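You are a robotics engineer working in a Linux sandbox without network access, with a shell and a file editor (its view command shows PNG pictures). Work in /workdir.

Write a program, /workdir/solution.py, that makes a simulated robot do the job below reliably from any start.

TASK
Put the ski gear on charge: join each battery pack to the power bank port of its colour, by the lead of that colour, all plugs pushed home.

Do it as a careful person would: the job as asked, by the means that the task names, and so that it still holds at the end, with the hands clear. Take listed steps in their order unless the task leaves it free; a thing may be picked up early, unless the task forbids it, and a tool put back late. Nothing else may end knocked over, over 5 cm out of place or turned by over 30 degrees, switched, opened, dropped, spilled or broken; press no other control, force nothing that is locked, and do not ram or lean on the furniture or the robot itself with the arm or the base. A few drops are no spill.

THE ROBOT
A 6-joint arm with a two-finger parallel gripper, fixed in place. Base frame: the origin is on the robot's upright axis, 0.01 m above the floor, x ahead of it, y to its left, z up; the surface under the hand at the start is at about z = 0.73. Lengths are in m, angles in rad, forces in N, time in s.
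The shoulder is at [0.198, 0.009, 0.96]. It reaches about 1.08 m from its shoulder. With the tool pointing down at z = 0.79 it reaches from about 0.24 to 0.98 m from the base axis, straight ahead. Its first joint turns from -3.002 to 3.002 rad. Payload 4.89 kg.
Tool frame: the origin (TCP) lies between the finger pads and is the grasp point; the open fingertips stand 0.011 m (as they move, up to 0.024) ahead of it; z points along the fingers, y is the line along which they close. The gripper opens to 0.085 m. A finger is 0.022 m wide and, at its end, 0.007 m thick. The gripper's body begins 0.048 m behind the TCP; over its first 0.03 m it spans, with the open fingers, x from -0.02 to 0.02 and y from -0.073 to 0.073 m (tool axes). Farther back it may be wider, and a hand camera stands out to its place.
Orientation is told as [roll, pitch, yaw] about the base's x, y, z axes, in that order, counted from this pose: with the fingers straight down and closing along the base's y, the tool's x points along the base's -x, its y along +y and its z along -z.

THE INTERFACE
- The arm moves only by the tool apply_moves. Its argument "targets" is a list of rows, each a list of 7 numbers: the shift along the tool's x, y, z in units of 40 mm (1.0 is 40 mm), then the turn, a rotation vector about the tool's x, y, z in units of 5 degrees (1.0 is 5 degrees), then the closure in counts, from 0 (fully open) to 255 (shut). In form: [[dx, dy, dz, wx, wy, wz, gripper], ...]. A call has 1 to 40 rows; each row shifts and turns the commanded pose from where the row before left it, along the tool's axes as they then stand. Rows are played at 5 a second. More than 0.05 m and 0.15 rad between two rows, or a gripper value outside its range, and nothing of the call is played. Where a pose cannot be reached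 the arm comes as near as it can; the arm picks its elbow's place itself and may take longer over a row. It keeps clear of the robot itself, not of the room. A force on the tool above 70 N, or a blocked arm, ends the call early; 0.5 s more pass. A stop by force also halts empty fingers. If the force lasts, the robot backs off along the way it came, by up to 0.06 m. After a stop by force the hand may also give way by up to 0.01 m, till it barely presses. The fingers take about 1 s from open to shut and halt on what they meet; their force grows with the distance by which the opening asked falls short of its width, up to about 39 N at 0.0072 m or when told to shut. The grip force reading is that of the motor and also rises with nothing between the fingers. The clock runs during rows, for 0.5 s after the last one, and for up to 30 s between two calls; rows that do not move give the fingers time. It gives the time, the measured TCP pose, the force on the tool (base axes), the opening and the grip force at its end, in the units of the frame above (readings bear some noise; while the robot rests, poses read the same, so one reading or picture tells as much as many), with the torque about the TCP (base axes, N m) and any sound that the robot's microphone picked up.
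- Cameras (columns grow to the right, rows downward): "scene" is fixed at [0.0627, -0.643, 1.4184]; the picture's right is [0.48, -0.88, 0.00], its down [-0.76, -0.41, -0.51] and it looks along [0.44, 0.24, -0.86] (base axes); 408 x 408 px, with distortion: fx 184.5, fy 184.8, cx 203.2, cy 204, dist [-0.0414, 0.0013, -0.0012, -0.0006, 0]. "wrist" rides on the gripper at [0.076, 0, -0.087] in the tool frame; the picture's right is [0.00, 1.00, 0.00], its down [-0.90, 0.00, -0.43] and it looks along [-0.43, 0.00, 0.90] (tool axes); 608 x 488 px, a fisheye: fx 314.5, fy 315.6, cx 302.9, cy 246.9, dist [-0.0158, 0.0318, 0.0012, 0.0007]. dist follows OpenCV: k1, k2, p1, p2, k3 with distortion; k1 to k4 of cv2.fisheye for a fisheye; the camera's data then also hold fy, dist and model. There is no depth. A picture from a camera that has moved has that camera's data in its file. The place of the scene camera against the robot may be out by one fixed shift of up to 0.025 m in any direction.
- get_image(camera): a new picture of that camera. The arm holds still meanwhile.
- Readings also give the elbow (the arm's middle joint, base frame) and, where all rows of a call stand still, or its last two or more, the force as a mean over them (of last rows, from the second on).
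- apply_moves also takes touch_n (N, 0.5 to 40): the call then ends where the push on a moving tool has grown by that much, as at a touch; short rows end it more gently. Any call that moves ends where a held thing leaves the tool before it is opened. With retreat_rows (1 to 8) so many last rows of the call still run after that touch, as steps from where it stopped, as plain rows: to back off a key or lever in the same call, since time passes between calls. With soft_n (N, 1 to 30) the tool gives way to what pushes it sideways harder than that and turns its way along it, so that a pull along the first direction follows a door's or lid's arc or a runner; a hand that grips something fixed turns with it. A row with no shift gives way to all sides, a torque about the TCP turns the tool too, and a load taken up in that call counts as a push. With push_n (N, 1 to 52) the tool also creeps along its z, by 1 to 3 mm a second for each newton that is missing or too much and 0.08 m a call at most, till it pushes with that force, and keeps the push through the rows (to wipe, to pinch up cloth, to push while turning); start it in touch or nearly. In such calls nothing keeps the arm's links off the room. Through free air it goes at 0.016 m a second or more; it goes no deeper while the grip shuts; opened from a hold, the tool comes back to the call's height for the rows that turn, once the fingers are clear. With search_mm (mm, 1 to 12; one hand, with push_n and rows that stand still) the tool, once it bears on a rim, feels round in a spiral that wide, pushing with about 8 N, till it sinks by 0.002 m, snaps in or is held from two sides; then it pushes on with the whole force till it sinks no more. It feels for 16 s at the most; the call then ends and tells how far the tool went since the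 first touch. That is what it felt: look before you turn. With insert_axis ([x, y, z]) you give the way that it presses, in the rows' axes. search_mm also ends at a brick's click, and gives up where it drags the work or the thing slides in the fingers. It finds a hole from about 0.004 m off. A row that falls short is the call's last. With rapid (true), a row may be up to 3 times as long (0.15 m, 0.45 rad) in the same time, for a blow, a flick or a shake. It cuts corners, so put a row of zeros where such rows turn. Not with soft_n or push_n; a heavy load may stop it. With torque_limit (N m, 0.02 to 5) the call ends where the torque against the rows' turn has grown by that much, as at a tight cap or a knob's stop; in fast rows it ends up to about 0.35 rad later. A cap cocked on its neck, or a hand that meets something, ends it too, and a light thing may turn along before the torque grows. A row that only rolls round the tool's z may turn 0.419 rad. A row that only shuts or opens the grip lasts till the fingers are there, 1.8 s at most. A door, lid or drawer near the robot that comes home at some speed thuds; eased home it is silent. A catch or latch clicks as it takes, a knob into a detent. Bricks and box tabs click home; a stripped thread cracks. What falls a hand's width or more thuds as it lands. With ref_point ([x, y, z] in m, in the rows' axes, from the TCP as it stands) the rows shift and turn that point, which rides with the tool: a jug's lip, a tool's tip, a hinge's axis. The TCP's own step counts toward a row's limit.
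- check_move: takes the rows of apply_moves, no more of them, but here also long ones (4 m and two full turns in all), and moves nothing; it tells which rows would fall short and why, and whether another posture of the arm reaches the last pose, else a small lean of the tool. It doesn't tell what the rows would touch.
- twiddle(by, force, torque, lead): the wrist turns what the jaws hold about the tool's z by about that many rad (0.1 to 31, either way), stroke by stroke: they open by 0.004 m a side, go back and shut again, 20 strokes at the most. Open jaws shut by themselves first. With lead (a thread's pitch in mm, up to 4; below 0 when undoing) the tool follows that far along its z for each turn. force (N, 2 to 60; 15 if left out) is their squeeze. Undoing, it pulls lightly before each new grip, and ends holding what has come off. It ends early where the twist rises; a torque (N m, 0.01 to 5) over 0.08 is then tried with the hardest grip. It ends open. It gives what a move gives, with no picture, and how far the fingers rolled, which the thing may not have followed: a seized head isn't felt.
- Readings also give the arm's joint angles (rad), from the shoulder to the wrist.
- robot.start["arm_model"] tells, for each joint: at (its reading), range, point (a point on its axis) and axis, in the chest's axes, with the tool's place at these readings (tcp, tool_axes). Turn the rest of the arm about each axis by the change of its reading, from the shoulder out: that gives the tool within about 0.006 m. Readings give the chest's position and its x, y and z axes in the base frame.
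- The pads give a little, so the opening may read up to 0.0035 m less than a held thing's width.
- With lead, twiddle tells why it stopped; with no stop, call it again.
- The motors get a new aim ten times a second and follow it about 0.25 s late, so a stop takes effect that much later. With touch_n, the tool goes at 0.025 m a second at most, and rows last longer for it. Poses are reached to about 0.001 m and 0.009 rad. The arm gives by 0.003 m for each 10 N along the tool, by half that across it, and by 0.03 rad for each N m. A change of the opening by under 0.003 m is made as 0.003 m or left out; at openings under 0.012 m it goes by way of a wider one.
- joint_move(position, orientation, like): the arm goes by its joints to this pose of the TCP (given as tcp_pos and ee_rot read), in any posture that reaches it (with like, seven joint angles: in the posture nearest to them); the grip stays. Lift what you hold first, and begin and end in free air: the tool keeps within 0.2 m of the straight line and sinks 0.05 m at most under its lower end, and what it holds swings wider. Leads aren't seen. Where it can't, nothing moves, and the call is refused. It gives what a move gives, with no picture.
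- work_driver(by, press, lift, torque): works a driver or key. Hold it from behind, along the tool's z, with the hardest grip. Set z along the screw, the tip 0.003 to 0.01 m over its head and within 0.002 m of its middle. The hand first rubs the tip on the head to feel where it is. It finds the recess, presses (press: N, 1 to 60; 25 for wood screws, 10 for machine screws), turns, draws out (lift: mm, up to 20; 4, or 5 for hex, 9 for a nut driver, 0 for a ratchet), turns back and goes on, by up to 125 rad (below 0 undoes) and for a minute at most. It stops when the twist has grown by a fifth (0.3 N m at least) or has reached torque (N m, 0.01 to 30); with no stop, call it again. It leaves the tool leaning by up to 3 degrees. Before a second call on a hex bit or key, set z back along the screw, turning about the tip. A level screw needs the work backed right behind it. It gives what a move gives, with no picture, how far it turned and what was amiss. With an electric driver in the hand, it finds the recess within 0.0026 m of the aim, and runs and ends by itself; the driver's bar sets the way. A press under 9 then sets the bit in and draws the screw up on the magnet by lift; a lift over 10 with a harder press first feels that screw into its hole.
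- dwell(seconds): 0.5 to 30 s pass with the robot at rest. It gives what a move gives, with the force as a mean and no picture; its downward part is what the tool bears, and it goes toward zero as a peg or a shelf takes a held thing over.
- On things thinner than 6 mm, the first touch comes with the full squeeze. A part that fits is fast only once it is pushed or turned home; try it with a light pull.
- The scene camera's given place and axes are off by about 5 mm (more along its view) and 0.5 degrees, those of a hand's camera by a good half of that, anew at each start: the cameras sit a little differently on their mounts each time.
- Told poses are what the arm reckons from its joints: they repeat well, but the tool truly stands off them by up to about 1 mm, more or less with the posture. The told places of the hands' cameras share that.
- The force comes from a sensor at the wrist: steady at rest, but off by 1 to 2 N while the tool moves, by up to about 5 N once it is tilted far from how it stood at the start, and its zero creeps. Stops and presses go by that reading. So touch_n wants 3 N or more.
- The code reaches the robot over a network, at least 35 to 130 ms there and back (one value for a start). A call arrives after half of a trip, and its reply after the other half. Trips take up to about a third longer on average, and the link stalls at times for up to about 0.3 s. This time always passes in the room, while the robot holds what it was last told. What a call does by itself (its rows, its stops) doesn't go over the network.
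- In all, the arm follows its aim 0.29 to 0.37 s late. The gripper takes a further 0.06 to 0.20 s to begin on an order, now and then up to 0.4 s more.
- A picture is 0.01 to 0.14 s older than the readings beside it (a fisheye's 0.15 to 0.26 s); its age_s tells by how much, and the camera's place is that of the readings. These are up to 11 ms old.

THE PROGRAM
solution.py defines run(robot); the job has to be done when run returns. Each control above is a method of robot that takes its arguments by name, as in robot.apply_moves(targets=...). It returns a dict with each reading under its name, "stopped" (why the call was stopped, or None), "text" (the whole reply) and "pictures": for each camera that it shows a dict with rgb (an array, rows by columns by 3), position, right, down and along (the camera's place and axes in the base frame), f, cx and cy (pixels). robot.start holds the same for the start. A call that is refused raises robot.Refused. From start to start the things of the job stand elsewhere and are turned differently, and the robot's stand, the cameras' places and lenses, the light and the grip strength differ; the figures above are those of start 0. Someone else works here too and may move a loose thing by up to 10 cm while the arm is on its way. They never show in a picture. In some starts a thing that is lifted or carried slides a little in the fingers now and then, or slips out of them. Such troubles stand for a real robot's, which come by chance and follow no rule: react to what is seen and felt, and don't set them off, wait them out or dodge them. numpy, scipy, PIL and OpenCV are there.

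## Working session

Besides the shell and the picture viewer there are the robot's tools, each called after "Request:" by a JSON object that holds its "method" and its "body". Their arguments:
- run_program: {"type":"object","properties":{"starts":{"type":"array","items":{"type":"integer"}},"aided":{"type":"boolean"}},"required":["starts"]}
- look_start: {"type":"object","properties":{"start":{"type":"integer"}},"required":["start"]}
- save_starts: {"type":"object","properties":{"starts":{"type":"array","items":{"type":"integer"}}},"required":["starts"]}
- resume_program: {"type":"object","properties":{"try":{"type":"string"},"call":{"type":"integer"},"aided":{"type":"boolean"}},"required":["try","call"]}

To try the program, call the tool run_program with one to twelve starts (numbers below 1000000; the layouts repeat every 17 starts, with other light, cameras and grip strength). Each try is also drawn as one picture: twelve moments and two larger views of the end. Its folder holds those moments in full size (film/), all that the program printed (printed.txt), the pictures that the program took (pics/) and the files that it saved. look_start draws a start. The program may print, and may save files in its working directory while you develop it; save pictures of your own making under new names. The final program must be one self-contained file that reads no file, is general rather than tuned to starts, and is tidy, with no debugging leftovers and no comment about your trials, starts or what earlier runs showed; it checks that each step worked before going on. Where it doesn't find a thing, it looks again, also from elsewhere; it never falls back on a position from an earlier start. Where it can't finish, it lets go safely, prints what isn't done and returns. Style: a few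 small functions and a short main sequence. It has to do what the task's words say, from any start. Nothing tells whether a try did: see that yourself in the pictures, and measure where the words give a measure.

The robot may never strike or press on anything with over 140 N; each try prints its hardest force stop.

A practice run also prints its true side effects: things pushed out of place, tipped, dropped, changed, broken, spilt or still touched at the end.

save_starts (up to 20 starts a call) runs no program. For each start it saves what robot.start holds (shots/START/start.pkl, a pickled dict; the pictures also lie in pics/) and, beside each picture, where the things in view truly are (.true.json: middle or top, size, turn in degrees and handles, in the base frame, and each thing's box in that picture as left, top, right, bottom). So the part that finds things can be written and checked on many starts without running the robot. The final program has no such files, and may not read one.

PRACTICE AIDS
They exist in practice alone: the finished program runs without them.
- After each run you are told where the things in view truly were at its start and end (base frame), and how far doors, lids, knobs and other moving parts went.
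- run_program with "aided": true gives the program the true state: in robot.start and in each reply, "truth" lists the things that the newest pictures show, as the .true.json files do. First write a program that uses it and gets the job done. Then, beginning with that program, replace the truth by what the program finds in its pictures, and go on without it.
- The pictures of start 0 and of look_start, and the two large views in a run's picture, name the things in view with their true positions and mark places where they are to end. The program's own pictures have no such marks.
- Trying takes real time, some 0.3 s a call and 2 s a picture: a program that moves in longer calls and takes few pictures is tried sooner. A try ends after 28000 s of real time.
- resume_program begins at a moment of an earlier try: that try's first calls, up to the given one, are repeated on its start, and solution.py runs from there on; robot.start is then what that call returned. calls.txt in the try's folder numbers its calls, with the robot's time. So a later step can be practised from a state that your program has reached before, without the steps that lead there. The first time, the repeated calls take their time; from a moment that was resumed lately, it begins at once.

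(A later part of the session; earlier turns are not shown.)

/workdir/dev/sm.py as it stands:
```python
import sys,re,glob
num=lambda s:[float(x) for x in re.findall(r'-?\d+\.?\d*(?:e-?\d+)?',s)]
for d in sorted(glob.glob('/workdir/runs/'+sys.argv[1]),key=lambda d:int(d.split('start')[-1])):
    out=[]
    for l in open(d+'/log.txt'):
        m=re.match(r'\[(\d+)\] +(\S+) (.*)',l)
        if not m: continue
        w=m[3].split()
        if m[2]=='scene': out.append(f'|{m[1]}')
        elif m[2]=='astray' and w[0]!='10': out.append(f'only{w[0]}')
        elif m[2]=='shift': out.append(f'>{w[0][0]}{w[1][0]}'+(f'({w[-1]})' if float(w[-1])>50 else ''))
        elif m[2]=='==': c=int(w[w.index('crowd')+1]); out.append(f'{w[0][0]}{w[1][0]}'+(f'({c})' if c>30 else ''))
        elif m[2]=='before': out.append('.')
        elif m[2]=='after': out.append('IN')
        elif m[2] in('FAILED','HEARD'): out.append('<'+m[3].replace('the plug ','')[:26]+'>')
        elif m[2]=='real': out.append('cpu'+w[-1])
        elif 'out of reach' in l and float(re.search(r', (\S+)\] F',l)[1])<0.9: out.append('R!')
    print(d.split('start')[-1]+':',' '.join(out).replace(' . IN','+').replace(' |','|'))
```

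Request:
{"method": "run_program", "body": {"starts": [14,6,5,16,13,11,3,0], "aided": true}}

```text
start 14: the program ran to its end; ended at 2104 s after 1046 calls; force stops 0; side effects: none; picture: runs/017_start14/film.png
truly, at the start (base frame, m): red charging lead middle [0.313, -0.586, 0.747]; red flat plug middle [0.372, -0.669, 0.75], turned -158.0 degrees; red round plug middle [0.329, -0.686, 0.751], turned -157.0 degrees; orange charging lead middle [0.522, -0.611, 0.747]; orange flat plug middle [0.48, -0.704, 0.75], turned 143.0 degrees; orange round plug middle [0.443, -0.676, 0.751], turned 143.0 degrees; yellow charging lead middle [0.292, -0.643, 0.748]; yellow flat plug middle [0.295, -0.745, 0.75], turned 169.0 degrees; yellow round plug middle [0.25, -0.736, 0.751], turned 169.0 degrees; blue charging lead middle [0.193, -0.629, 0.747]; blue flat plug middle [0.203, -0.73, 0.75], turned 173.0 degrees; blue round plug middle [0.158, -0.725, 0.751], turned 173.0 degrees; green charging lead middle [0.118, -0.557, 0.747]; green flat plug middle [0.116, -0.658, 0.75], turned 166.0 degrees; green round plug middle [0.071, -0.647, 0.751], turned 166.0 degrees
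truly, at the end (base frame, m): red charging lead middle [0.384, -0.748, 0.771]; red flat plug middle [0.255, -0.79, 0.789], turned 168.0 degrees; red round plug middle [0.495, -0.837, 0.789], turned -48.0 degrees; orange charging lead middle [0.387, -0.729, 0.768]; orange flat plug middle [0.289, -0.796, 0.789], turned 165.0 degrees; orange round plug middle [0.431, -0.824, 0.789], turned -83.0 degrees; yellow charging lead middle [0.382, -0.713, 0.765]; yellow flat plug middle [0.282, -0.748, 0.753], turned -63.0 degrees; yellow round plug middle [0.368, -0.812, 0.789], turned 88.0 degrees; blue charging lead middle [0.136, -0.671, 0.768]; blue flat plug middle [0.154, -0.771, 0.79], turned 169.0 degrees; blue round plug middle [0.074, -0.755, 0.79], turned 169.0 degrees; green charging lead middle [0.114, -0.676, 0.767]; green flat plug middle [0.187, -0.777, 0.789], turned 169.0 degrees; green round plug middle [0.01, -0.743, 0.79], turned 169.0 degrees; carousel post middle [-0.195, -0.757, 0.824], turned 169.0 degrees
Not done: these plugs are not home: yellow flat

start 6: the program ran to its end; ended at 1621 s after 848 calls; force stops 0; side effects: none; picture: runs/017_start6/film.png
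truly, at the start (base frame, m): red charging lead middle [0.43, -0.494, 0.733]; red flat plug middle [0.456, -0.592, 0.737], turned -179.0 degrees; red round plug middle [0.41, -0.594, 0.737], turned -179.0 degrees; orange charging lead middle [0.509, -0.563, 0.734]; orange flat plug middle [0.534, -0.662, 0.737], turned -179.0 degrees; orange round plug middle [0.488, -0.663, 0.737], turned -179.0 degrees; yellow charging lead middle [0.352, -0.51, 0.734]; yellow flat plug middle [0.356, -0.611, 0.737], turned 169.0 degrees; yellow round plug middle [0.311, -0.603, 0.737], turned 169.0 degrees; blue charging lead middle [0.177, -0.531, 0.734]; blue flat plug middle [0.237, -0.605, 0.737], turned -162.0 degrees; blue round plug middle [0.197, -0.637, 0.737], turned -155.0 degrees; green charging lead middle [0.146, -0.511, 0.734]; green flat plug middle [0.146, -0.613, 0.737], turned 170.0 degrees; green round plug middle [0.102, -0.602, 0.737], turned 168.0 degrees; carousel post middle [-0.127, -0.689, 0.811], turned 173.0 degrees
truly, at the end (base frame, m): red charging lead middle [0.455, -0.644, 0.765]; red flat plug middle [0.323, -0.694, 0.776], turned 172.0 degrees; red round plug middle [0.567, -0.725, 0.776], turned -26.0 degrees; orange charging lead middle [0.445, -0.622, 0.768]; orange flat plug middle [0.357, -0.698, 0.776], turned 171.0 degrees; orange round plug middle [0.502, -0.717, 0.776], turned 15.0 degrees; yellow charging lead middle [0.401, -0.687, 0.809]; yellow flat plug middle [0.29, -0.689, 0.776], turned 168.0 degrees; yellow round plug middle [0.437, -0.708, 0.776], turned 7.0 degrees; blue charging lead middle [0.192, -0.581, 0.756]; blue flat plug middle [0.222, -0.681, 0.776], turned 173.0 degrees; blue round plug middle [0.14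, -0.67, 0.776], turned 173.0 degrees; green charging lead middle [0.174, -0.59, 0.754]; green flat plug middle [0.255, -0.685, 0.776], turned 173.0 degrees; green round plug middle [0.076, -0.662, 0.776], turned 172.0 degrees; shortbread middle [0.717, -0.677, 0.741], turned -100.0 degrees
All ten plugs are home.

start 5: the program ran to its end; ended at 1498 s after 770 calls; force stops 0; side effects: none; picture: runs/017_start5/film.png
truly, at the start (base frame, m): red charging lead middle [0.422, -0.474, 0.738]; red flat plug middle [0.42, -0.575, 0.741], turned 166.0 degrees; red round plug middle [0.375, -0.564, 0.742], turned 166.0 degrees; orange charging lead middle [0.586, -0.544, 0.738]; orange flat plug middle [0.54, -0.635, 0.741], turned 140.0 degrees; orange round plug middle [0.505, -0.605, 0.742], turned 140.0 degrees; yellow charging lead middle [0.283, -0.511, 0.738]; yellow flat plug middle [0.295, -0.609, 0.741], turned -180.0 degrees; yellow round plug middle [0.249, -0.61, 0.742], turned -180.0 degrees; blue charging lead middle [0.219, -0.422, 0.739]; blue flat plug middle [0.247, -0.525, 0.741], turned -175.0 degrees; blue round plug middle [0.202, -0.516, 0.742], turned -175.0 degrees; green charging lead middle [0.162, -0.423, 0.739]; green flat plug middle [0.156, -0.522, 0.741], turned 163.0 degrees; green round plug middle [0.111, -0.514, 0.742], turned 162.0 degrees; forest scene leaflet middle [0.123, -0.813, 0.869], turned -13.0 degrees
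truly, at the end (base frame, m): red charging lead middle [0.413, -0.607, 0.769]; red flat plug middle [0.278, -0.644, 0.781], turned 167.0 degrees; red round plug middle [0.517, -0.697, 0.781], turned -45.0 degrees; orange charging lead middle [0.406, -0.584, 0.771]; orange flat plug middle [0.311, -0.651, 0.781], turned 167.0 degrees; orange round plug middle [0.454, -0.683, 0.781], turned 55.0 degrees; yellow charging lead middle [0.351, -0.644, 0.813]; yellow flat plug middle [0.245, -0.636, 0.781], turned 165.0 degrees; yellow round plug middle [0.39, -0.668, 0.781], turned 1.0 degrees; blue charging lead middle [0.157, -0.519, 0.76]; blue flat plug middle [0.178, -0.622, 0.781], turned 168.0 degrees; blue round plug middle [0.098, -0.604, 0.781], turned 168.0 degrees; green charging lead middle [0.139, -0.526, 0.76]; green flat plug middle [0.211, -0.629, 0.781], turned 167.0 degrees; green round plug middle [0.034, -0.59, 0.781], turned 167.0 degrees; shortbread middle [0.672, -0.663, 0.746], turned -106.0 degrees
All ten plugs are home.

start 16: the program ran to its end; ended at 1713 s after 875 calls; force stops 0; side effects: gear lead yellow usb on the floor; gear lead yellow dc on the floor; picture: runs/017_start16/film.png
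truly, at the start (base frame, m): red charging lead middle [0.539, -0.37, 0.734]; red flat plug middle [0.555, -0.47, 0.737], turned 178.0 degrees; red round plug middle [0.509, -0.468, 0.737], turned 177.0 degrees; orange charging lead middle [0.572, -0.403, 0.735]; orange flat plug middle [0.648, -0.47, 0.737], turned -144.0 degrees; orange round plug middle [0.611, -0.498, 0.737], turned -144.0 degrees; yellow charging lead middle [0.474, -0.457, 0.734]; yellow flat plug middle [0.504, -0.554, 0.737], turned -176.0 degrees; yellow round plug middle [0.459, -0.558, 0.737], turned -176.0 degrees; blue charging lead middle [0.333, -0.471, 0.734]; blue flat plug middle [0.383, -0.56, 0.737], turned -164.0 degrees; blue round plug middle [0.338, -0.573, 0.737], turned -164.0 degrees; green charging lead middle [0.297, -0.412, 0.735]; green flat plug middle [0.29, -0.512, 0.737], turned 164.0 degrees; green round plug middle [0.246, -0.501, 0.737], turned 162.0 degrees; carousel post middle [0.008, -0.677, 0.811], turned -176.0 degrees
truly, at the end (base frame, m): red charging lead middle [0.571, -0.521, 0.768]; red flat plug middle [0.45, -0.595, 0.776], turned -177.0 degrees; red round plug middle [0.696, -0.579, 0.776], turned -84.0 degrees; orange charging lead middle [0.612, -0.47, 0.753]; orange flat plug middle [0.677, -0.515, 0.74], turned 165.0 degrees; orange round plug middle [0.631, -0.583, 0.777], turned 93.0 degrees; yellow round plug middle [0.325, -0.108, -0.003], turned 156.0 degrees; blue charging lead middle [0.301, -0.509, 0.755]; blue flat plug middle [0.348, -0.601, 0.776], turned -176.0 degrees; blue round plug middle [0.267, -0.607, 0.776], turned -176.0 degrees; green charging lead middle [0.284, -0.522, 0.754]; green flat plug middle [0.382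, -0.599, 0.776], turned -176.0 degrees; green round plug middle [0.202, -0.611, 0.776], turned -177.0 degrees; shortbread middle [0.834, -0.503, 0.741], turned -89.0 degrees; nougat middle [0.828, -0.408, 0.741], turned -83.0 degrees; beeswax candle middle [0.84, -0.597, 0.742], turned -176.0 degrees
Not done: these plugs are not home: orange flat, yellow flat, yellow round

start 13: the program ran to its end; ended at 1713 s after 851 calls; force stops 0; side effects: none; picture: runs/017_start13/film.png
truly, at the start (base frame, m): red charging lead middle [0.503, -0.468, 0.736]; red flat plug middle [0.522, -0.568, 0.739], turned 178.0 degrees; red round plug middle [0.476, -0.567, 0.74], turned 178.0 degrees; orange charging lead middle [0.682, -0.544, 0.736]; yellow charging lead middle [0.482, -0.544, 0.737]; yellow flat plug middle [0.522, -0.64, 0.739], turned -178.0 degrees; yellow round plug middle [0.476, -0.642, 0.74], turned -178.0 degrees; blue charging lead middle [0.414, -0.503, 0.736]; blue flat plug middle [0.391, -0.602, 0.739], turned 154.0 degrees; blue round plug middle [0.349, -0.582, 0.74], turned 154.0 degrees; green charging lead middle [0.239, -0.5, 0.736]; green flat plug middle [0.267, -0.598, 0.739], turned -177.0 degrees; green round plug middle [0.221, -0.6, 0.74], turned -177.0 degrees
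truly, at the end (base frame, m): red charging lead middle [0.607, -0.676, 0.787]; red flat plug middle [0.475, -0.678, 0.779], turned 173.0 degrees; orange charging lead middle [0.59, -0.603, 0.763]; orange flat plug middle [0.508, -0.68, 0.78], turned 176.0 degrees; orange round plug middle [0.653, -0.687, 0.779], turned 1.0 degrees; yellow charging lead middle [0.52, -0.595, 0.776]; yellow flat plug middle [0.439, -0.677, 0.779], turned 177.0 degrees; yellow round plug middle [0.589, -0.682, 0.78], turned 88.0 degrees; blue charging lead middle [0.333, -0.577, 0.758]; blue flat plug middle [0.371, -0.674, 0.779], turned 178.0 degrees; blue round plug middle [0.289, -0.671, 0.779], turned 177.0 degrees; green charging lead middle [0.323, -0.59, 0.756]; green flat plug middle [0.405, -0.676, 0.779], turned 178.0 degrees; green round plug middle [0.224, -0.668, 0.779], turned 177.0 degrees; shortbread middle [0.865, -0.629, 0.744], turned -96.0 degrees; nougat middle [0.869, -0.535, 0.744], turned -90.0 degrees
All ten plugs are home.

start 11: the program ran to its end; ended at 1656 s after 871 calls; force stops 0; side effects: none; picture: runs/017_start11/film.png
truly, at the start (base frame, m): red charging lead middle [0.364, -0.634, 0.746]; red flat plug middle [0.373, -0.735, 0.749], turned 172.0 degrees; red round plug middle [0.327, -0.729, 0.75], turned 172.0 degrees; orange charging lead middle [0.498, -0.725, 0.746]; orange flat plug middle [0.514, -0.825, 0.749], turned 176.0 degrees; orange round plug middle [0.468, -0.823, 0.75], turned 176.0 degrees; yellow charging lead middle [0.282, -0.659, 0.746]; yellow flat plug middle [0.282, -0.76, 0.749], turned 167.0 degrees; yellow round plug middle [0.237, -0.75, 0.75], turned 167.0 degrees; blue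 charging lead middle [0.176, -0.657, 0.746]; blue flat plug middle [0.171, -0.749, 0.749], turned 175.0 degrees; blue round plug middle [0.126, -0.746, 0.75], turned 175.0 degrees; green charging lead middle [0.253, -0.568, 0.744]; green flat plug middle [0.23, -0.667, 0.749], turned 154.0 degrees; green round plug middle [0.189, -0.647, 0.75], turned 154.0 degrees; carousel post middle [-0.199, -0.782, 0.823], turned 168.0 degrees
truly, at the end (base frame, m): red charging lead middle [0.385, -0.782, 0.778]; red flat plug middle [0.25, -0.821, 0.789], turned 168.0 degrees; red round plug middle [0.49, -0.87, 0.788], turned -98.0 degrees; orange charging lead middle [0.379, -0.762, 0.781]; orange flat plug middle [0.283, -0.828, 0.789], turned 168.0 degrees; orange round plug middle [0.427, -0.857, 0.789], turned 2.0 degrees; yellow charging lead middle [0.323, -0.769, 0.776]; yellow flat plug middle [0.217, -0.814, 0.789], turned 168.0 degrees; yellow round plug middle [0.363, -0.844, 0.789], turned 169.0 degrees; blue charging lead middle [0.144, -0.707, 0.767]; blue flat plug middle [0.15, -0.8, 0.789], turned 168.0 degrees; blue round plug middle [0.069, -0.784, 0.789], turned 168.0 degrees; green charging lead middle [0.112, -0.703, 0.779]; green flat plug middle [0.183, -0.807, 0.789], turned 169.0 degrees; green round plug middle [0.006, -0.77, 0.789], turned 168.0 degrees; shortbread middle [0.644, -0.834, 0.754], turned -105.0 degrees
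All ten plugs are home.

start 3: the program ran to its end; ended at 1718 s after 875 calls; force stops 0; side effects: none; picture: runs/017_start3/film.png
truly, at the start (base frame, m): red charging lead middle [0.569, -0.524, 0.733]; red flat plug middle [0.625, -0.609, 0.736], turned -160.0 degrees; red round plug middle [0.581, -0.625, 0.736], turned -160.0 degrees; orange charging lead middle [0.665, -0.451, 0.733]; orange flat plug middle [0.7, -0.547, 0.736], turned -173.0 degrees; orange round plug middle [0.654, -0.553, 0.736], turned -173.0 degrees; yellow charging lead middle [0.438, -0.511, 0.735]; yellow flat plug middle [0.509, -0.571, 0.736], turned -149.0 degrees; yellow round plug middle [0.479, -0.612, 0.736], turned -153.0 degrees; blue charging lead middle [0.409, -0.524, 0.733]; blue flat plug middle [0.425, -0.624, 0.736], turned 180.0 degrees; blue round plug middle [0.379, -0.621, 0.736], turned 176.0 degrees; green charging lead middle [0.303, -0.508, 0.733]; green flat plug middle [0.3, -0.61, 0.736], turned 165.0 degrees; green round plug middle [0.255, -0.598, 0.736], turned 165.0 degrees
truly, at the end (base frame, m): red charging lead middle [0.602, -0.588, 0.764]; red flat plug middle [0.49, -0.671, 0.775], turned -171.0 degrees; red round plug middle [0.732, -0.63, 0.776], turned 65.0 degrees; orange charging lead middle [0.588, -0.568, 0.765]; orange flat plug middle [0.523, -0.665, 0.775], turned -171.0 degrees; orange round plug middle [0.668, -0.641, 0.775], turned -4.0 degrees; yellow charging lead middle [0.521, -0.587, 0.762]; yellow flat plug middle [0.456, -0.676, 0.775], turned -171.0 degrees; yellow round plug middle [0.604, -0.652, 0.775], turned -170.0 degrees; blue charging lead middle [0.324, -0.603, 0.755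]; blue flat plug middle [0.389, -0.687, 0.775], turned -170.0 degrees; blue round plug middle [0.308, -0.701, 0.775], turned -171.0 degrees; green charging lead middle [0.319, -0.612, 0.755]; green flat plug middle [0.423, -0.682, 0.775], turned -170.0 degrees; green round plug middle [0.244, -0.712, 0.775], turned -171.0 degrees; shortbread middle [0.862, -0.541, 0.74], turned -84.0 degrees
All ten plugs are home.

start 0: the program ran to its end; ended at 1897 s after 940 calls; force stops 0; side effects: none; picture: runs/017_start0/film.png
truly, at the start (base frame, m): red charging lead middle [0.652, -0.309, 0.734]; red flat plug middle [0.736, -0.363, 0.736], turned -141.0 degrees; red round plug middle [0.706, -0.399, 0.736], turned -137.0 degrees; orange charging lead middle [0.819, -0.198, 0.733]; orange flat plug middle [0.831, -0.299, 0.736], turned 174.0 degrees; orange round plug middle [0.786, -0.294, 0.736], turned 174.0 degrees; yellow charging lead middle [0.616, -0.268, 0.733]; yellow flat plug middle [0.646, -0.364, 0.736], turned -171.0 degrees; yellow round plug middle [0.601, -0.369, 0.736], turned -175.0 degrees; blue charging lead middle [0.515, -0.276, 0.733]; blue flat plug middle [0.562, -0.366, 0.736], turned -166.0 degrees; blue round plug middle [0.517, -0.378, 0.736], turned -166.0 degrees; green charging lead middle [0.47, -0.341, 0.733]; green flat plug middle [0.478, -0.445, 0.736], turned 158.0 degrees; green round plug middle [0.435, -0.428, 0.736], turned 158.0 degrees; carousel post middle [0.218, -0.6, 0.81], turned -167.0 degrees
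truly, at the end (base frame, m): red charging lead middle [0.748, -0.354, 0.763]; red flat plug middle [0.642, -0.446, 0.775], turned -168.0 degrees; red round plug middle [0.881, -0.39, 0.775], turned 13.0 degrees; orange charging lead middle [0.731, -0.336, 0.767]; orange flat plug middle [0.675, -0.439, 0.775], turned -167.0 degrees; orange round plug middle [0.817, -0.405, 0.775], turned 19.0 degrees; yellow charging lead middle [0.712, -0.413, 0.809]; yellow flat plug middle [0.609, -0.453, 0.776], turned -171.0 degrees; yellow round plug middle [0.753, -0.42, 0.776], turned 23.0 degrees; blue charging lead middle [0.48, -0.386, 0.755]; blue flat plug middle [0.542, -0.47, 0.775], turned -167.0 degrees; blue round plug middle [0.462, -0.489, 0.775], turned -167.0 degrees; green charging lead middle [0.464, -0.401, 0.755]; green flat plug middle [0.575, -0.462, 0.775], turned -166.0 degrees; green round plug middle [0.399, -0.504, 0.775], turned -167.0 degrees; shortbread middle [1.005, -0.292, 0.74], turned -80.0 degrees
All ten plugs are home.
```

```bash
cd /workdir/dev; python sm.py '017*'
```

```text
0: |42 >gl|80 >bl|117 >ol(53)|152 >ol(90)|187 >rl(70)|222 >ol(129)|257 >rl(130)|292 >yl|329 >gl(163)|364 >gl(130)|399|413 rf(1003) >rf(1003)|435 rf(362) >rf(362)|460 rf+|503 rr+|547 of+|592 or+|635 yf+|678 yr(1589) >yr(1589) <the cord cannot be reached>|693 yr <sits askew>|723 yr+ <snag [ 3.18 -0.44 -3.9 ]>|769 gr+|812 gf+|856 br+|898 bf+|940 cpu136.9
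3: |42 >rl|80 >ol|118 >yl|153 >gl(69)|191 >gl|226 >ol(96)|261 >rl(89)|296 >yl(127)|331 >bl(128)|366 >rl(386)|401 >ol(129)|436|450 rf+|493 rr+|537 of+|581 or+|623 yf+|665 yr+|708 gr+|749 gf+|791 br+|833 bf+|875 cpu115.7
5: |42 >yl|79 >ol|114 >rl|150 >ol(90)|185 >bl(114)|220 >gl(412)|257 >gl(155)|292 >gl(126)|327|341 rf+|384 rr+|428 of+|471 or+|512 yf+|555 yr+ <snag [ 1.42  0.52 -2.6 ]>|599 gr+|642 gf+|685 br+|727 bf+|770 cpu97.64
6: |42 >yl|79 >ol|117 >rl <the fingers shut on nothin>|148 >rl(68)|183 >bl(74)|218 >gl|256 >ol(119)|291 >ol(123)|326|340 rf(256) >rf(256)|364 rf+|407 rr+|451 of+|494 or+|536 yf+|579 yr <something is under the fin>|600 yr+ <snag [ 2.61 -0.67 -3.7 ]>|646 gr+|688 gf(51) <sits askew>|717 gf(36)+|763 br+|806 bf+|848 cpu113.4
11: |42 >gl|77 >bl|113 >ol|153 >rl <the fingers shut on nothin>|184 >yl|221 >rl(65)|256 >ol(110) <the cord cannot be reached>|291 >ol(162) <the cord cannot be reached>|326|340 rf+|383 rr+|426 of+|469 or+|511 yf+|554 yr(608) >yr(608)|580 yr+|624 gr+|666 gf(236) >gf(236)|688 gf(256) >gf(256)|713 gf(218) <sits askew>|743 br+|786 bf+|829 gf+|871 cpu117
13: |42 >bl|79 >ol|117 >gl|153 >rl(60)|188 >yl|223 >rl(65)|258 >ol(90)|294 >ol(109)|329|343 rf+|388 rr+|432 of+|475 or+ <snag [ 1.95 -1.01 -3.5 ]>|519 yf+|564 yr(1000) >yr(1000)|588 yr+|631 gr+|674 gf <is not in the fingers>|703 gf(232) >gf(232)|726 gf+|768 br+|809 bf(50)+|851 cpu117.8
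14: |42 >bl|79 >gl|114 >ol|149 >rl(68)|184 >yl|219 >yl(60)|254 >ol(81)|289 >rl(55)|324 >bl(91)|359 >bl(100)|394 >ol(150)|430|444 rf+|488 rr+|532 of+|576 or+|617 yf <is not in the fingers>|644 yf <is no longer there>|664 yf <is no longer there>|684 yr+|727 gr+|769 gf+|811 br(423) >br(423)|833 br+|875 bf+|917 yf(2549) >yf(2549)|943 yf(3247) >yf(3247)|969 yf(2619) >yf(2619)|994 yf(2309) >yf(2309)|1020 yf(2260) >yf(2260)|1046 cpu162.7
16: |42 >yl|79 >gl|116 >bl|154 >rl(320) <the fingers shut on nothin>|185 >rl(368)|221 >ol(67)|256 >rl(105)|292 >ol(60)|327 >ol(150)|362|376 rf <thud, thud>+|420 rr+|464 of(105) >of(105)|486 of(80) <is no longer there>|506 of(97) <is no longer there>|526 or <is no longer there>|546 or+|588 <was not found>|603 <was not found>|618 <was not found>|633 <was not found>|648 <was not found>|663 <was not found>|678 gr+|719 gf(63) <sits askew>|748 gf+|791 br+|833 bf+|875 cpu178.6
```

```bash
cd /workdir && wc -l parts/*.py && cat parts/a_head.py
```

```text
  313 parts/a_head.py
  183 parts/b_see.py
  387 parts/c_act.py
    3 parts/cfg.py
   20 parts/x1.py
   52 parts/x2.py
   22 parts/x3.py
   82 parts/z_debug.py
 1062 total
"""Join each battery pack to the power bank port of its colour.

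After the rack has been surveyed, all poses are in the rack's frame: x along the rack, y into
the sockets, z up from the table. A plug's own frame is at the middle of its body, y toward its tip.
"""
import itertools
from collections import Counter
from dataclasses import dataclass, replace

import cv2
import numpy as np
from numpy.linalg import inv, norm
from scipy import ndimage
from scipy.optimize import least_squares
from scipy.spatial import cKDTree
from scipy.spatial.transform import Rotation

COLOURS = ("red", "orange", "yellow", "green", "blue")
BODY = {"flat": (0.017, 0.03, 0.011), "round": (0.013, 0.03, 0.012)}
TIP = 0.025
HOME = -0.016
TABLE_GUESS = 0.74
SOCKET_HEIGHT = 0.045
PORT_PITCH = 0.034
FINGERTIP = 0.024
ALONG, INWARD, UP = np.eye(3)


class Failed(Exception):
    """A step did not work out."""


# ---- Poses and moves

def frame(position=(0, 0, 0), **angles):
    """A 4 x 4 pose; the angles (x=, y=, z=) turn about the fixed axes in the order given."""
    pose = np.eye(4)
    pose[:3, 3] = position
    if angles:
        pose[:3, :3] = Rotation.from_euler("".join(angles), list(angles.values())).as_matrix().reshape(3, 3)
    return pose


def nudge(change):
    """The pose given by a shift and a rotation vector."""
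    pose = frame(change[:3])
    pose[:3, :3] = Rotation.from_rotvec(change[3:6]).as_matrix()
    return pose


def carry(pose, points):
    return np.asarray(points) @ pose[:3, :3].T + pose[:3, 3]


def apart(one, other):
    return norm((one - other)[:3, 3])


def heading_of(direction):
    return np.arctan2(-direction[0], direction[1])


def hand_pose(position, heading, lean):
    """Fingers down and leaning along the heading, the camera behind them."""
    return frame(position, x=lean, z=heading) @ frame(x=np.pi, z=-np.pi / 2)


class Arm:
    """Straight moves of the hand, and pictures from it, in the frame self.origin."""

    def __init__(self, robot):
        self.robot = robot
        self.reading = robot.start
        self.closure = 0.0
        self.sounds = ""
        self.origin = self.mount = np.eye(4)
        self.told_camera = inv(self.pose) @ self.look().pose

    @property
    def pose(self):
        roll, pitch, yaw = self.reading["ee_rot"]
        return inv(self.origin) @ frame(self.reading["tcp_pos"], x=roll, y=pitch, z=yaw) @ frame(y=np.pi)

    @property
    def force(self):
        return self.reading["contact_force"] @ self.origin[:3, :3]

    def rows(self, goals, step):
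        rows, here = [], self.pose
        for goal in goals:
            change = inv(here) @ goal
            shift, turn = change[:3, 3], Rotation.from_matrix(change[:3, :3]).as_rotvec()
            count = int(max(norm(shift) / step, norm(turn) / 0.13)) + 1
            for i in range(count):
                local = Rotation.from_rotvec(-turn * i / count).apply(shift / count)
                rows.append([*(local / 0.04).tolist(), *(np.degrees(turn / count) / 5).tolist(), self.closure])
            here = goal
        return rows

    def still(self, count):
        return [[0, 0, 0, 0, 0, 0, self.closure]] * count

    def play(self, rows, **options):
        """True if all the rows were played."""
        for first in range(0, len(rows), 40):
            self.reading = self.robot.apply_moves(targets=rows[first:first + 40], **options)
            self.sounds += str(self.reading.get("heard") or "")
            if self.reading["stopped"] or "out of reach" in self.reading["text"]:
                return False
        return True

    def move(self, *goals, step=0.04, **options):
        return self.play(self.rows(goals, step) + self.still(3), **options)

    def shift(self, offset, **options):
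        return self.move(frame(offset) @ self.pose, **options)

    def reaches(self, *goals):
        return "every row is in reach" in self.robot.check_move(targets=self.rows(goals, 0.5)[:40])["text"]

    def open_to(self, width):
        self.closure = float(np.clip(255 * (1 - width / 0.0853), 0, 255))
        self.play(self.still(3))

    def aim(self, target, heading, lean, distance):
        """The hand's pose that has the target in the middle of its picture."""
        pose = hand_pose((0, 0, 0), heading, lean)
        return frame(target - carry(pose @ self.told_camera, (0, 0, distance))) @ pose

    def look(self):
        return View(self.robot.get_image(camera="wrist")["pictures"]["wrist"], self.origin, self.mount)


# ---- Pictures

class View:
    """A picture of the fisheye hand camera."""

    def __init__(self, picture, origin, mount):
        self.rgb = picture["rgb"].astype(np.float32)
        told = frame(picture["position"])
        told[:3, :3] = np.transpose([picture["right"], picture["down"], picture["along"]])
        self.pose = inv(origin) @ told @ mount
        self.focal = np.array([picture["f"], picture["fy"]])
        self.centre = np.array([picture["cx"], picture["cy"]])
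        self.angles = np.linspace(0, np.pi, 300)
        self.radii = self.angles * np.polyval([*picture["dist"][3::-1], 1], self.angles ** 2)
        self.masks, self.tint = colour_masks(self.rgb)
        self.coloured = np.any(list(self.masks.values()), axis=0)
        right, down = (np.indices(self.tint.shape)[::-1] - self.centre[:, None, None]) / self.focal[:, None, None]
        beside_hand = down < 0.11 + 0.7 * np.maximum(abs(right) - 0.26, 0)
        self.unhidden = beside_hand & (np.hypot(right, down) < 0.98) & (self.coloured | (self.rgb.min(2) < 225))

    def pixels(self, points, mount=np.eye(4)):
        local = carry(inv(self.pose @ mount), points)
        aside = np.hypot(local[..., :1], local[..., 1:2]) + 1e-12
        radius = np.interp(np.arctan2(aside, local[..., 2:]), self.angles, self.radii)
        return self.centre + self.focal * local[..., :2] * (radius / aside)

    def sample(self, image, points):
        """The image's values where the points show; zero outside the picture."""
        columns, rows = np.clip(self.pixels(points) + 1.5, 0, np.add(image.shape[::-1], 1)).astype(int).T
        return np.pad(image, 1)[rows, columns]

    def shadow(self, points):
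        """The mask of the pixels that a convex body covers."""
        hull = cv2.convexHull(self.pixels(points).round().astype(np.int32))
        return cv2.fillConvexPoly(np.zeros(self.tint.shape, np.uint8), hull, 1) > 0

    def on_plane(self, pixels, point, normal):
        offset = (np.asarray(pixels) - self.centre) / self.focal
        radius = norm(offset, axis=-1, keepdims=True) + 1e-12
        angle = np.interp(radius, self.radii, self.angles)
        rays = np.concatenate([offset / radius * np.sin(angle), np.cos(angle)], -1) @ self.pose[:3, :3].T
        eye = self.pose[:3, 3]
        return eye + rays * ((point - eye) @ normal / (rays @ normal))[..., None]


def blur(image, sigma):
    return cv2.GaussianBlur(image.astype(np.float32), (0, 0), sigma)


def colour_masks(rgb):
    """Masks of the five colours, judged against the wooden table, and a tint: above 0 yellow, below 0 orange.

    Glare makes yellow and orange look alike, so their masks overlap there.
    """
    light = blur(np.minimum(rgb, 170) + 86 * np.arctanh(np.maximum(rgb - 170, 0) / 86), 0.5)
    hue, saturation, value = cv2.split(cv2.cvtColor(light, cv2.COLOR_RGB2HSV))
    woody = (abs(hue - 31) < 13) & (abs(saturation - 0.47) < 0.18) & (value > 90)
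    wood = np.median(light[woody] if woody.any() else light.reshape(-1, 3), axis=0) + 0.1
    chroma = saturation * value / wood[1]
    red, green, blue = cv2.split(light / wood * np.float32([1.27, 1, 0.68]))
    redness, yellowness, glare = red - green, green - blue, rgb[..., 0] > 242
    contrast = green - cv2.medianBlur(np.clip(green * 100, 0, 255).astype(np.uint8), 91) / 100
    warm = np.where(glare, yellowness > np.clip(0.7 - 0.8 * contrast, 0.3, 0.46),
                    (abs(hue - 51) < 36) & ((yellowness > 0.46) | (saturation > 0.76) & (chroma > 0.55)))
    tint = warm * np.where(glare, 0.2 * np.tanh(2.5 * yellowness - 2.7 * redness - 0.8),
                           np.tanh(5 + 3.3 * yellowness - 21 * redness))
    nearby = blur(tint, 2) / (blur(warm, 2) + 0.01)
    return {
        "red": (abs(hue - 178) > 163) & (chroma > 0.45) & (saturation > 0.4) & ~warm,
        "orange": warm & (nearby < 0.22),
        "yellow": warm & (nearby > -0.22),
        "green": (abs(hue - 126) < 39) & (chroma > 0.2) & (saturation > 0.22) & ~glare,
        "blue": (abs(hue - 215) < 36) & (chroma > 0.16) & (saturation > 0.2),
    }, tint


def blobs(mask, least):
    count, labels, stats, centres = cv2.connectedComponentsWithStats(mask.astype(np.uint8))
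    return [(labels == i, centres[i]) for i in range(1, count) if stats[i, cv2.CC_STAT_AREA] >= least]


# ---- The rack

def rack_frame(middle, along):
    heading = np.arctan2(along[1], along[0])
    return frame(middle, z=heading if np.cross(along, middle)[2] > 0 else heading + np.pi)


def spot_bank(view):
    """The bank shows as five evenly spaced patches of different colours."""
    found = [(colour, view.on_plane(centre, UP * (TABLE_GUESS + SOCKET_HEIGHT), UP)) for colour in COLOURS
             for _, centre in blobs(ndimage.binary_opening(view.masks[colour], np.ones((2, 2))), 20)]
    places = np.array([place for _, place in found])
    best, least = None, 0.008
    for first, last in itertools.combinations(places, 2):
        if abs(norm(last - first) / (4 * PORT_PITCH) - 1) < 0.15:
            gaps = norm(np.linspace(first, last, 5)[:, None] - places, axis=2)
            if len({found[i][0] for i in gaps.argmin(1)}) >= 4 and gaps.min(1).max() < least:
                best, least = rack_frame((first + last) / 2, last - first), gaps.min(1).max()
    return best


def find_bank(arm):
    """Look round from high up, beginning on the side where the hand is."""
    x, y, z = arm.pose[:3, 3]
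    bearings = sorted((-1.2, -0.6, 0.0, 0.6, 1.2), key=lambda bearing: abs(bearing - np.arctan2(y, x)))
    arm.shift(UP * (1.13 - z))
    for reach, bearing in itertools.product((0.5, 0.62, 0.42), bearings):
        place = np.array([reach * np.cos(bearing), reach * np.sin(bearing), 1.13])
        swing = np.linspace(0, bearing - np.arctan2(arm.pose[1, 3], arm.pose[0, 3]), 5)
        arm.move(*[frame(z=angle) @ arm.pose for angle in swing], hand_pose(place, bearing - np.pi / 2, 0.35))
        rack = spot_bank(arm.look())
        if rack is not None:
            return rack
    raise Failed("the power bank was not found")


def spot_holes(view, rack):
    """Dark holes in the coloured parts of the rack's face, as (view, pixel, hue round the hole)."""
    value, holes = view.rgb.max(2), []
    for hole, centre in blobs(ndimage.binary_fill_holes(view.coloured) & ~view.coloured, 20):
        x, _, z = carry(inv(rack), view.on_plane(centre, rack[:3, 3], rack[:3, 1]))
        if abs(z) > 0.025:
            continue
        ring = np.median(view.rgb[ndimage.binary_dilation(hole, iterations=3) & ~hole], axis=0)
        dark = np.clip(2.2 - 3 * value / ring.max(), 0, 1) * hole
        if (dark > 0.5).sum() < 0.25 * hole.sum():
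            continue
        outline = view.on_plane(np.argwhere(dark > 0.5)[:, ::-1], rack[:3, 3], rack[:3, 1])
        width, _, height = np.ptp(carry(inv(rack), outline), axis=0)
        if abs(width - (0.013 if abs(x) < 2.7 * PORT_PITCH else 0.006)) < 0.0035 and height < 0.009:
            hue = cv2.cvtColor(ring[None, None], cv2.COLOR_RGB2HSV)[0, 0, 0]
            holes.append((view, np.array(ndimage.center_of_mass(dark)[::-1]), (hue + 60) % 360))
    return holes


def group_holes(holes, rack):
    """Sort the sightings by socket, on the line where most of their rays meet."""
    places = [carry(inv(rack), [view.on_plane(pixel, carry(rack, INWARD * depth), carry(frame(z=turn), rack[:3, 1]))
                                for view, pixel, _ in holes])
              for depth in np.arange(-0.025, 0.026, 0.002) for turn in np.arange(-0.06, 0.061, 0.015)]
    places = max(places, key=lambda points: np.exp(-norm(points - points[:, None], axis=2) / 0.003).sum())
    groups = {tuple(np.flatnonzero(norm(places - place, axis=1) < 0.012)) for place in places}
    return [(places[list(group)].mean(0), [holes[i] for i in group]) for group in groups if len(group) >= 2]


def triangulate(groups, rack):
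    """The sockets' places, near one level line, and the error of the camera's mount, fitted together."""
    def misfit(x):
        places = x[6:].reshape(-1, 3)
        errors = [view.pixels(place, nudge(x)) - pixel
                  for place, (_, holes) in zip(carry(rack, places), groups) for view, pixel, _ in holes]
        along, inward, up = places.T
        off_line = np.append(inward - np.polyval(np.polyfit(along, inward, 1), along), up - up.mean())
        return np.concatenate([*errors, off_line / 0.0005, x[:3] / 0.006, x[3:6] / 0.012])

    fit = least_squares(misfit, np.concatenate([np.zeros(6), *[place for place, _ in groups]]), loss="soft_l1", x_scale=0.001)
    debug("ba", [len(g) for _, g in groups], np.std(fit.fun[:-26]), abs(fit.fun).max(), fit.x[:6] * 1000)
    return carry(rack, fit.x[6:].reshape(-1, 3)), nudge(fit.x)


def survey_rack(arm):
    """Find the ten sockets from several sides, and make the rack's frame the arm's."""
    rack, holes = find_bank(arm), []
    stations = [(0.17, 0, 0.5), (0.14, 0.3, 0.65), (0.06, -0.6, 0.55), (0, 0, 0.2), (-0.12, 0.6, 0.55), (-0.18, 0, 0.55),
                (-0.24, 0.3, 0.65), (-0.26, 0, 0.7), (-0.1, 0, 0.7), (0.1, 0, 0.7), (0.22, -0.3, 0.7)]
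    for number, (along, turn, lean) in enumerate(stations):
        arm.move(arm.aim(carry(rack, ALONG * along), heading_of(rack[:3, 1]) + turn, lean, 0.21))
        holes += spot_holes(arm.look(), rack)
        groups = group_holes(holes, rack) if number >= 6 and holes else []
        if len(groups) == 2 * len(COLOURS):
            break
    else:
        raise Failed("not all sockets were found")
    places, arm.mount = triangulate(groups, rack)
    arm.origin = rack_frame(places.mean(0) - UP * SOCKET_HEIGHT, np.linalg.svd(places - places.mean(0))[2][0])
    hues = [np.median([hue for _, _, hue in group]) for _, group in groups]
    ports, packs = np.split(np.argsort(norm(places - rack[:3, 3], axis=1)), 2)
    return {(colour, kind): carry(inv(arm.origin), places[i]) for kind, members in zip(BODY, (ports, packs))
            for colour, i in zip(COLOURS, sorted(members, key=hues.__getitem__))}
```

```bash
cd /workdir && cat parts/b_see.py
```

```text
# ---- Leads and plugs

@dataclass
class Plug:
    colour: str
    kind: str
    pose: np.ndarray
    roll: float = 0.0
    misfit: float = 0.0
    tint: float = 0.0
    cord: list = None


@dataclass
class Lead:
    """A loose lead. Its pose is on the table between its plugs and points away from its middle."""
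    colour: str
    plugs: list
    pose: np.ndarray
    points: np.ndarray


def lattice(low, high, pitch):
    axes = [np.linspace(a, b, int(round((b - a) / pitch)) + 1) for a, b in zip(low, high)]
    return np.stack(np.meshgrid(*axes), axis=-1).reshape(-1, 3)


CORNERS = lattice((-0.5,) * 3, (0.5,) * 3, 1)
RING = np.array([(np.cos(angle), 0, np.sin(angle)) for angle in np.arange(10) * np.pi / 5])
ROUGH = (0.004, 0.004, 0.004, 0.1, 0.05, 0.3)
SLEEVE = np.vstack([RING * 0.0036 - INWARD * 0.015, RING * 0.0023 - INWARD * 0.023])
CORD = np.vstack([RING * 0.003 - INWARD * 0.021, RING * 0.003 - INWARD * 0.04])
FRONT_ROW = [(-0.3, -0.06, 0), (-0.2, -0.06, 0.5), (-0.1, -0.06, -0.2), (0, -0.06, 0.5), (0.1, -0.06, -0.3),
             (0.18, -0.06, 0.35), (0.27, -0.06, -0.2)]
BACK_ROW = [(x, -0.22, -0.3) for x in (0.24, 0.12, 0, -0.12, -0.24)]


def carve(views):
    """For each colour, the points over the table and off its edge that the views agree in showing in that colour."""
    points = np.vstack([lattice((-0.44, -0.37, 0.002), (0.4, -0.012, 0.072), 0.002),
                        lattice((-0.44, -0.37, -0.03), (0.4, -0.27, 0), 0.002)])
    for view in views:
        points = points[~view.sample(view.unhidden & ~ndimage.binary_dilation(view.coloured), points)]
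    return {colour: points[sum(view.sample(view.masks[colour] & view.unhidden, points) for view in views) >= 3]
            for colour in COLOURS}


def beyond_outline(view, points, pixels):
    """How many pixels each pixel lies outside the outline of a convex part."""
    hull = view.pixels(points)
    hull = hull[cv2.convexHull(hull.astype(np.float32), returnPoints=False)[:, 0]]
    sides = np.roll(hull, -1, axis=0) - hull
    normals = sides[:, ::-1] * (1, -1) / norm(sides, axis=1, keepdims=True)
    return (normals @ pixels.T - (hull * normals).sum(1)[:, None]).max(0)


def beyond_plug(view, kind, pose, pixels):
    body = (CORNERS[:, None] * (BODY[kind] - np.where(np.eye(3), 0.0006, 0.0036))).reshape(-1, 3)
    return np.minimum(beyond_outline(view, carry(pose, body), pixels), beyond_outline(view, carry(pose, SLEEVE), pixels))


def fit_plug(views, guess, spread, rivals=()):
    """Move the plug's outline onto its colour in all views, leaving out the rivals; spread tells how sure the guess is."""
    patches = []
    for view in sorted(views, key=lambda view: apart(view.pose, guess.pose))[:5]:
        near = view.shadow(carry(guess.pose, CORNERS * (0.027, 0.044, 0.02)))
        for part in [carry(guess.pose, CORD)] + [carry(pose, CORNERS * (0.019, 0.035, 0.014)) for pose in rivals]:
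            near &= ~view.shadow(part)
        near &= view.unhidden & (view.masks[guess.colour] | ~view.coloured)
        patches.append((view, np.argwhere(near)[:, ::-1], view.masks[guess.colour][near], view.tint[near]))

    def cover(x, softness):
        pose = guess.pose @ nudge(x[:6] * spread) @ nudge((0, 0, 0, 0, guess.roll, 0))
        beyond = np.concatenate([beyond_plug(view, guess.kind, pose, pixels) for view, pixels, _, _ in patches])
        return 0.5 - 0.5 * np.tanh((beyond - 0.7 - 0.03 * x[6]) / softness)

    seen, tint = [np.concatenate([patch[i] for patch in patches]) for i in (2, 3)]
    x = np.zeros(7)
    for softness in (2, 1):
        x = least_squares(lambda x: np.append(cover(x, softness) - seen, x), x, method="lm", ftol=1e-3, max_nfev=100).x
    inside = cover(x, 1) > 0.5
    misfit = ((inside != seen).sum() + 10) / (inside.sum() + 10)
    return replace(guess, pose=guess.pose @ nudge(x[:6] * spread), misfit=misfit, tint=tint[inside].sum() / (inside.sum() + 1))


def plug_stencil(heading):
    """Seen from above, in cells of 2 mm: a body with a stub of cord behind it, and nothing round them."""
    x, y, _ = carry(frame(z=-heading), lattice((-32, -32, 0), (32, 32, 0), 0.5)).T
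    zones = [(abs(x) < 7) & (abs(y) < 15), (abs(x) < 2) & (abs(y + 23) < 8), (abs(abs(x) - 7) < 2.5) & (abs(y + 23) < 5),
             (abs(x) < 10) & (abs(y) < 17), (abs(x) < 13) & (abs(y - 2) < 20)]
    stencil = cv2.resize(np.select(zones, (1, 2.5, -2, 0, -0.6)).reshape(129, 129), (33, 33), interpolation=cv2.INTER_AREA)
    return stencil / stencil[stencil > 0].sum()


def likely_places(points):
    """Level poses where a lead's points have the shape of a plug, best first."""
    points = points[points[:, 1] + 0.5 * points[:, 2] < -0.015]
    top = np.zeros((250, 500), np.float32)
    top[tuple(np.round(points[:, 1::-1] / 0.002 + 250).astype(int).T)] = 1
    headings = np.arange(36) * np.pi / 18
    scores = np.array([cv2.filter2D(top, -1, plug_stencil(heading)) for heading in headings])
    peaks, poses = (scores == ndimage.maximum_filter(scores, 7, mode="wrap")) & (scores > 0.55), []
    for turn, row, column in np.argwhere(peaks)[np.argsort(-scores[peaks])][:12]:
        place = (np.array([column, row]) - 250) * 0.002
        heights = points[norm(points[:, :2] - place, axis=1) < 0.012, 2]
        poses.append(frame((*place, np.median(heights) - 0.002), z=headings[turn]))
    return poses


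def find_plugs(scene, colour):
    """The loose plugs of one colour."""
    kinds = [kind for kind in BODY if (colour, kind) not in scene.seated]
    side = {"yellow": 1, "orange": -1}.get(colour, 0)
    poses = [pose for pose in likely_places(scene.clouds[colour])
             if all(apart(pose, frame(place + INWARD * HOME)) > 0.02 for place in scene.seated.values())]
    fits, sure = [], []
    for pose in poses:
        if len(sure) < len(kinds) and all(apart(pose, plug.pose) > 0.012 for plug in sure):
            rivals = [other for other in poses if 0.013 < apart(pose, other) < 0.04][:1]
            ways = [fit_plug(scene.views, Plug(colour, kind, pose), ROUGH, rivals) for kind in kinds]
            ways = [plug for plug in ways if side * plug.tint > -0.05
                    and plug.misfit < (0.45 if len(follow_cord(scene.clouds[colour], plug.pose, 0.05)) > 5 else 0.2)]
            sure += [plug for plug in ways if plug.misfit < 0.15][:1]
            fits += ways
    choices = [[plug] for plug in fits] + [[one, other] for one, other in itertools.combinations(fits, 2)
                                           if one.kind != other.kind and apart(one.pose, other.pose) > 0.011]
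    return min(choices, key=lambda plugs: sum(plug.misfit - 0.2 * side * plug.tint - 0.5 for plug in plugs), default=[])


def follow_cord(points, pose, length):
    """Poses along the cord behind a plug, each pointing toward the plug. Short hidden stretches are bridged."""
    tree, step = cKDTree(points), 0.005
    path = [carry(pose, -INWARD * back) for back in (0.013, 0.018, 0.023)]
    seen = len(path)
    while len(path) < min(3 + length / step, seen + 4):
        direction = (path[-1] - path[-3]) / norm(path[-1] - path[-3])
        path.append(path[-1] + step * direction)
        near = tree.query_ball_point(path[-1], 0.005 + 0.001 * (len(path) - seen - 1))
        if near:
            aside, seen = points[near].mean(0) - path[-1], len(path)
            path[-1] = path[-1] + aside - direction * (aside @ direction)
    return [frame(path[i], z=heading_of(path[i - 2] - path[i + 2])) for i in range(2, seen - 2)]


def find_leads(scene):
    """The leads that are seen whole."""
    for colour in COLOURS:
        plugs = [plug for plug in scene.plugs.values() if plug.colour == colour]
        middles = [pose[:3, 3] for plug in plugs for pose in plug.cord[22:31][-1:]]
        if len(plugs) == 2 and middles:
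            between = (plugs[0].pose + plugs[1].pose)[:3, 3] * (0.5, 0.5, 0)
            poses = [pose for plug in plugs for pose in (plug.pose @ frame(INWARD * 0.01), plug.pose @ frame(-INWARD * 0.008), *plug.cord)]
            yield Lead(colour, plugs, frame(between, z=heading_of(between - np.mean(middles, axis=0))), np.array(poses)[:, :3, 3])


def trace_plug(scene, colour, kind):
    """A guess at a hidden plug: where the cord from its lead's other end goes out of sight."""
    for (other, _), socket in scene.seated.items():
        if other == colour:
            cord = [pose @ frame(z=np.pi) for pose in follow_cord(scene.clouds[colour], frame(socket + INWARD * HOME), 0.3)]
            if cord:
                return Plug(colour, kind, cord[-1] @ frame(INWARD * 0.023), misfit=1.0, cord=cord[::-1])
    raise Failed("the plug was not found")


class Scene:
    """What lies before the rack, and which sockets hold a plug, from a row of pictures."""

    def __init__(self, arm, sockets, stations, aside=0.0):
        arm.closure, self.views = 200.0, []
        for x, y, lean in stations[::1 if arm.pose[0, 3] < 0 else -1]:
            arm.move(arm.aim(np.array([x + aside, y, 0.03]), 4 * aside, lean, 0.29))
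            self.views.append(arm.look())
        self.clouds = carve(self.views)
        self.seated = {(colour, kind): place for (colour, kind), place in sockets.items()
                       if (norm(self.clouds[colour] - place + INWARD * 0.03, axis=1) < 0.005).sum() > 8}
        self.plugs = {(colour, plug.kind): plug for colour in COLOURS for plug in find_plugs(self, colour)}
        for plug in self.plugs.values():
            plug.cord = follow_cord(self.clouds[plug.colour], plug.pose, 0.17)
        self.leads = list(find_leads(self))
        debug_scene(self)
```

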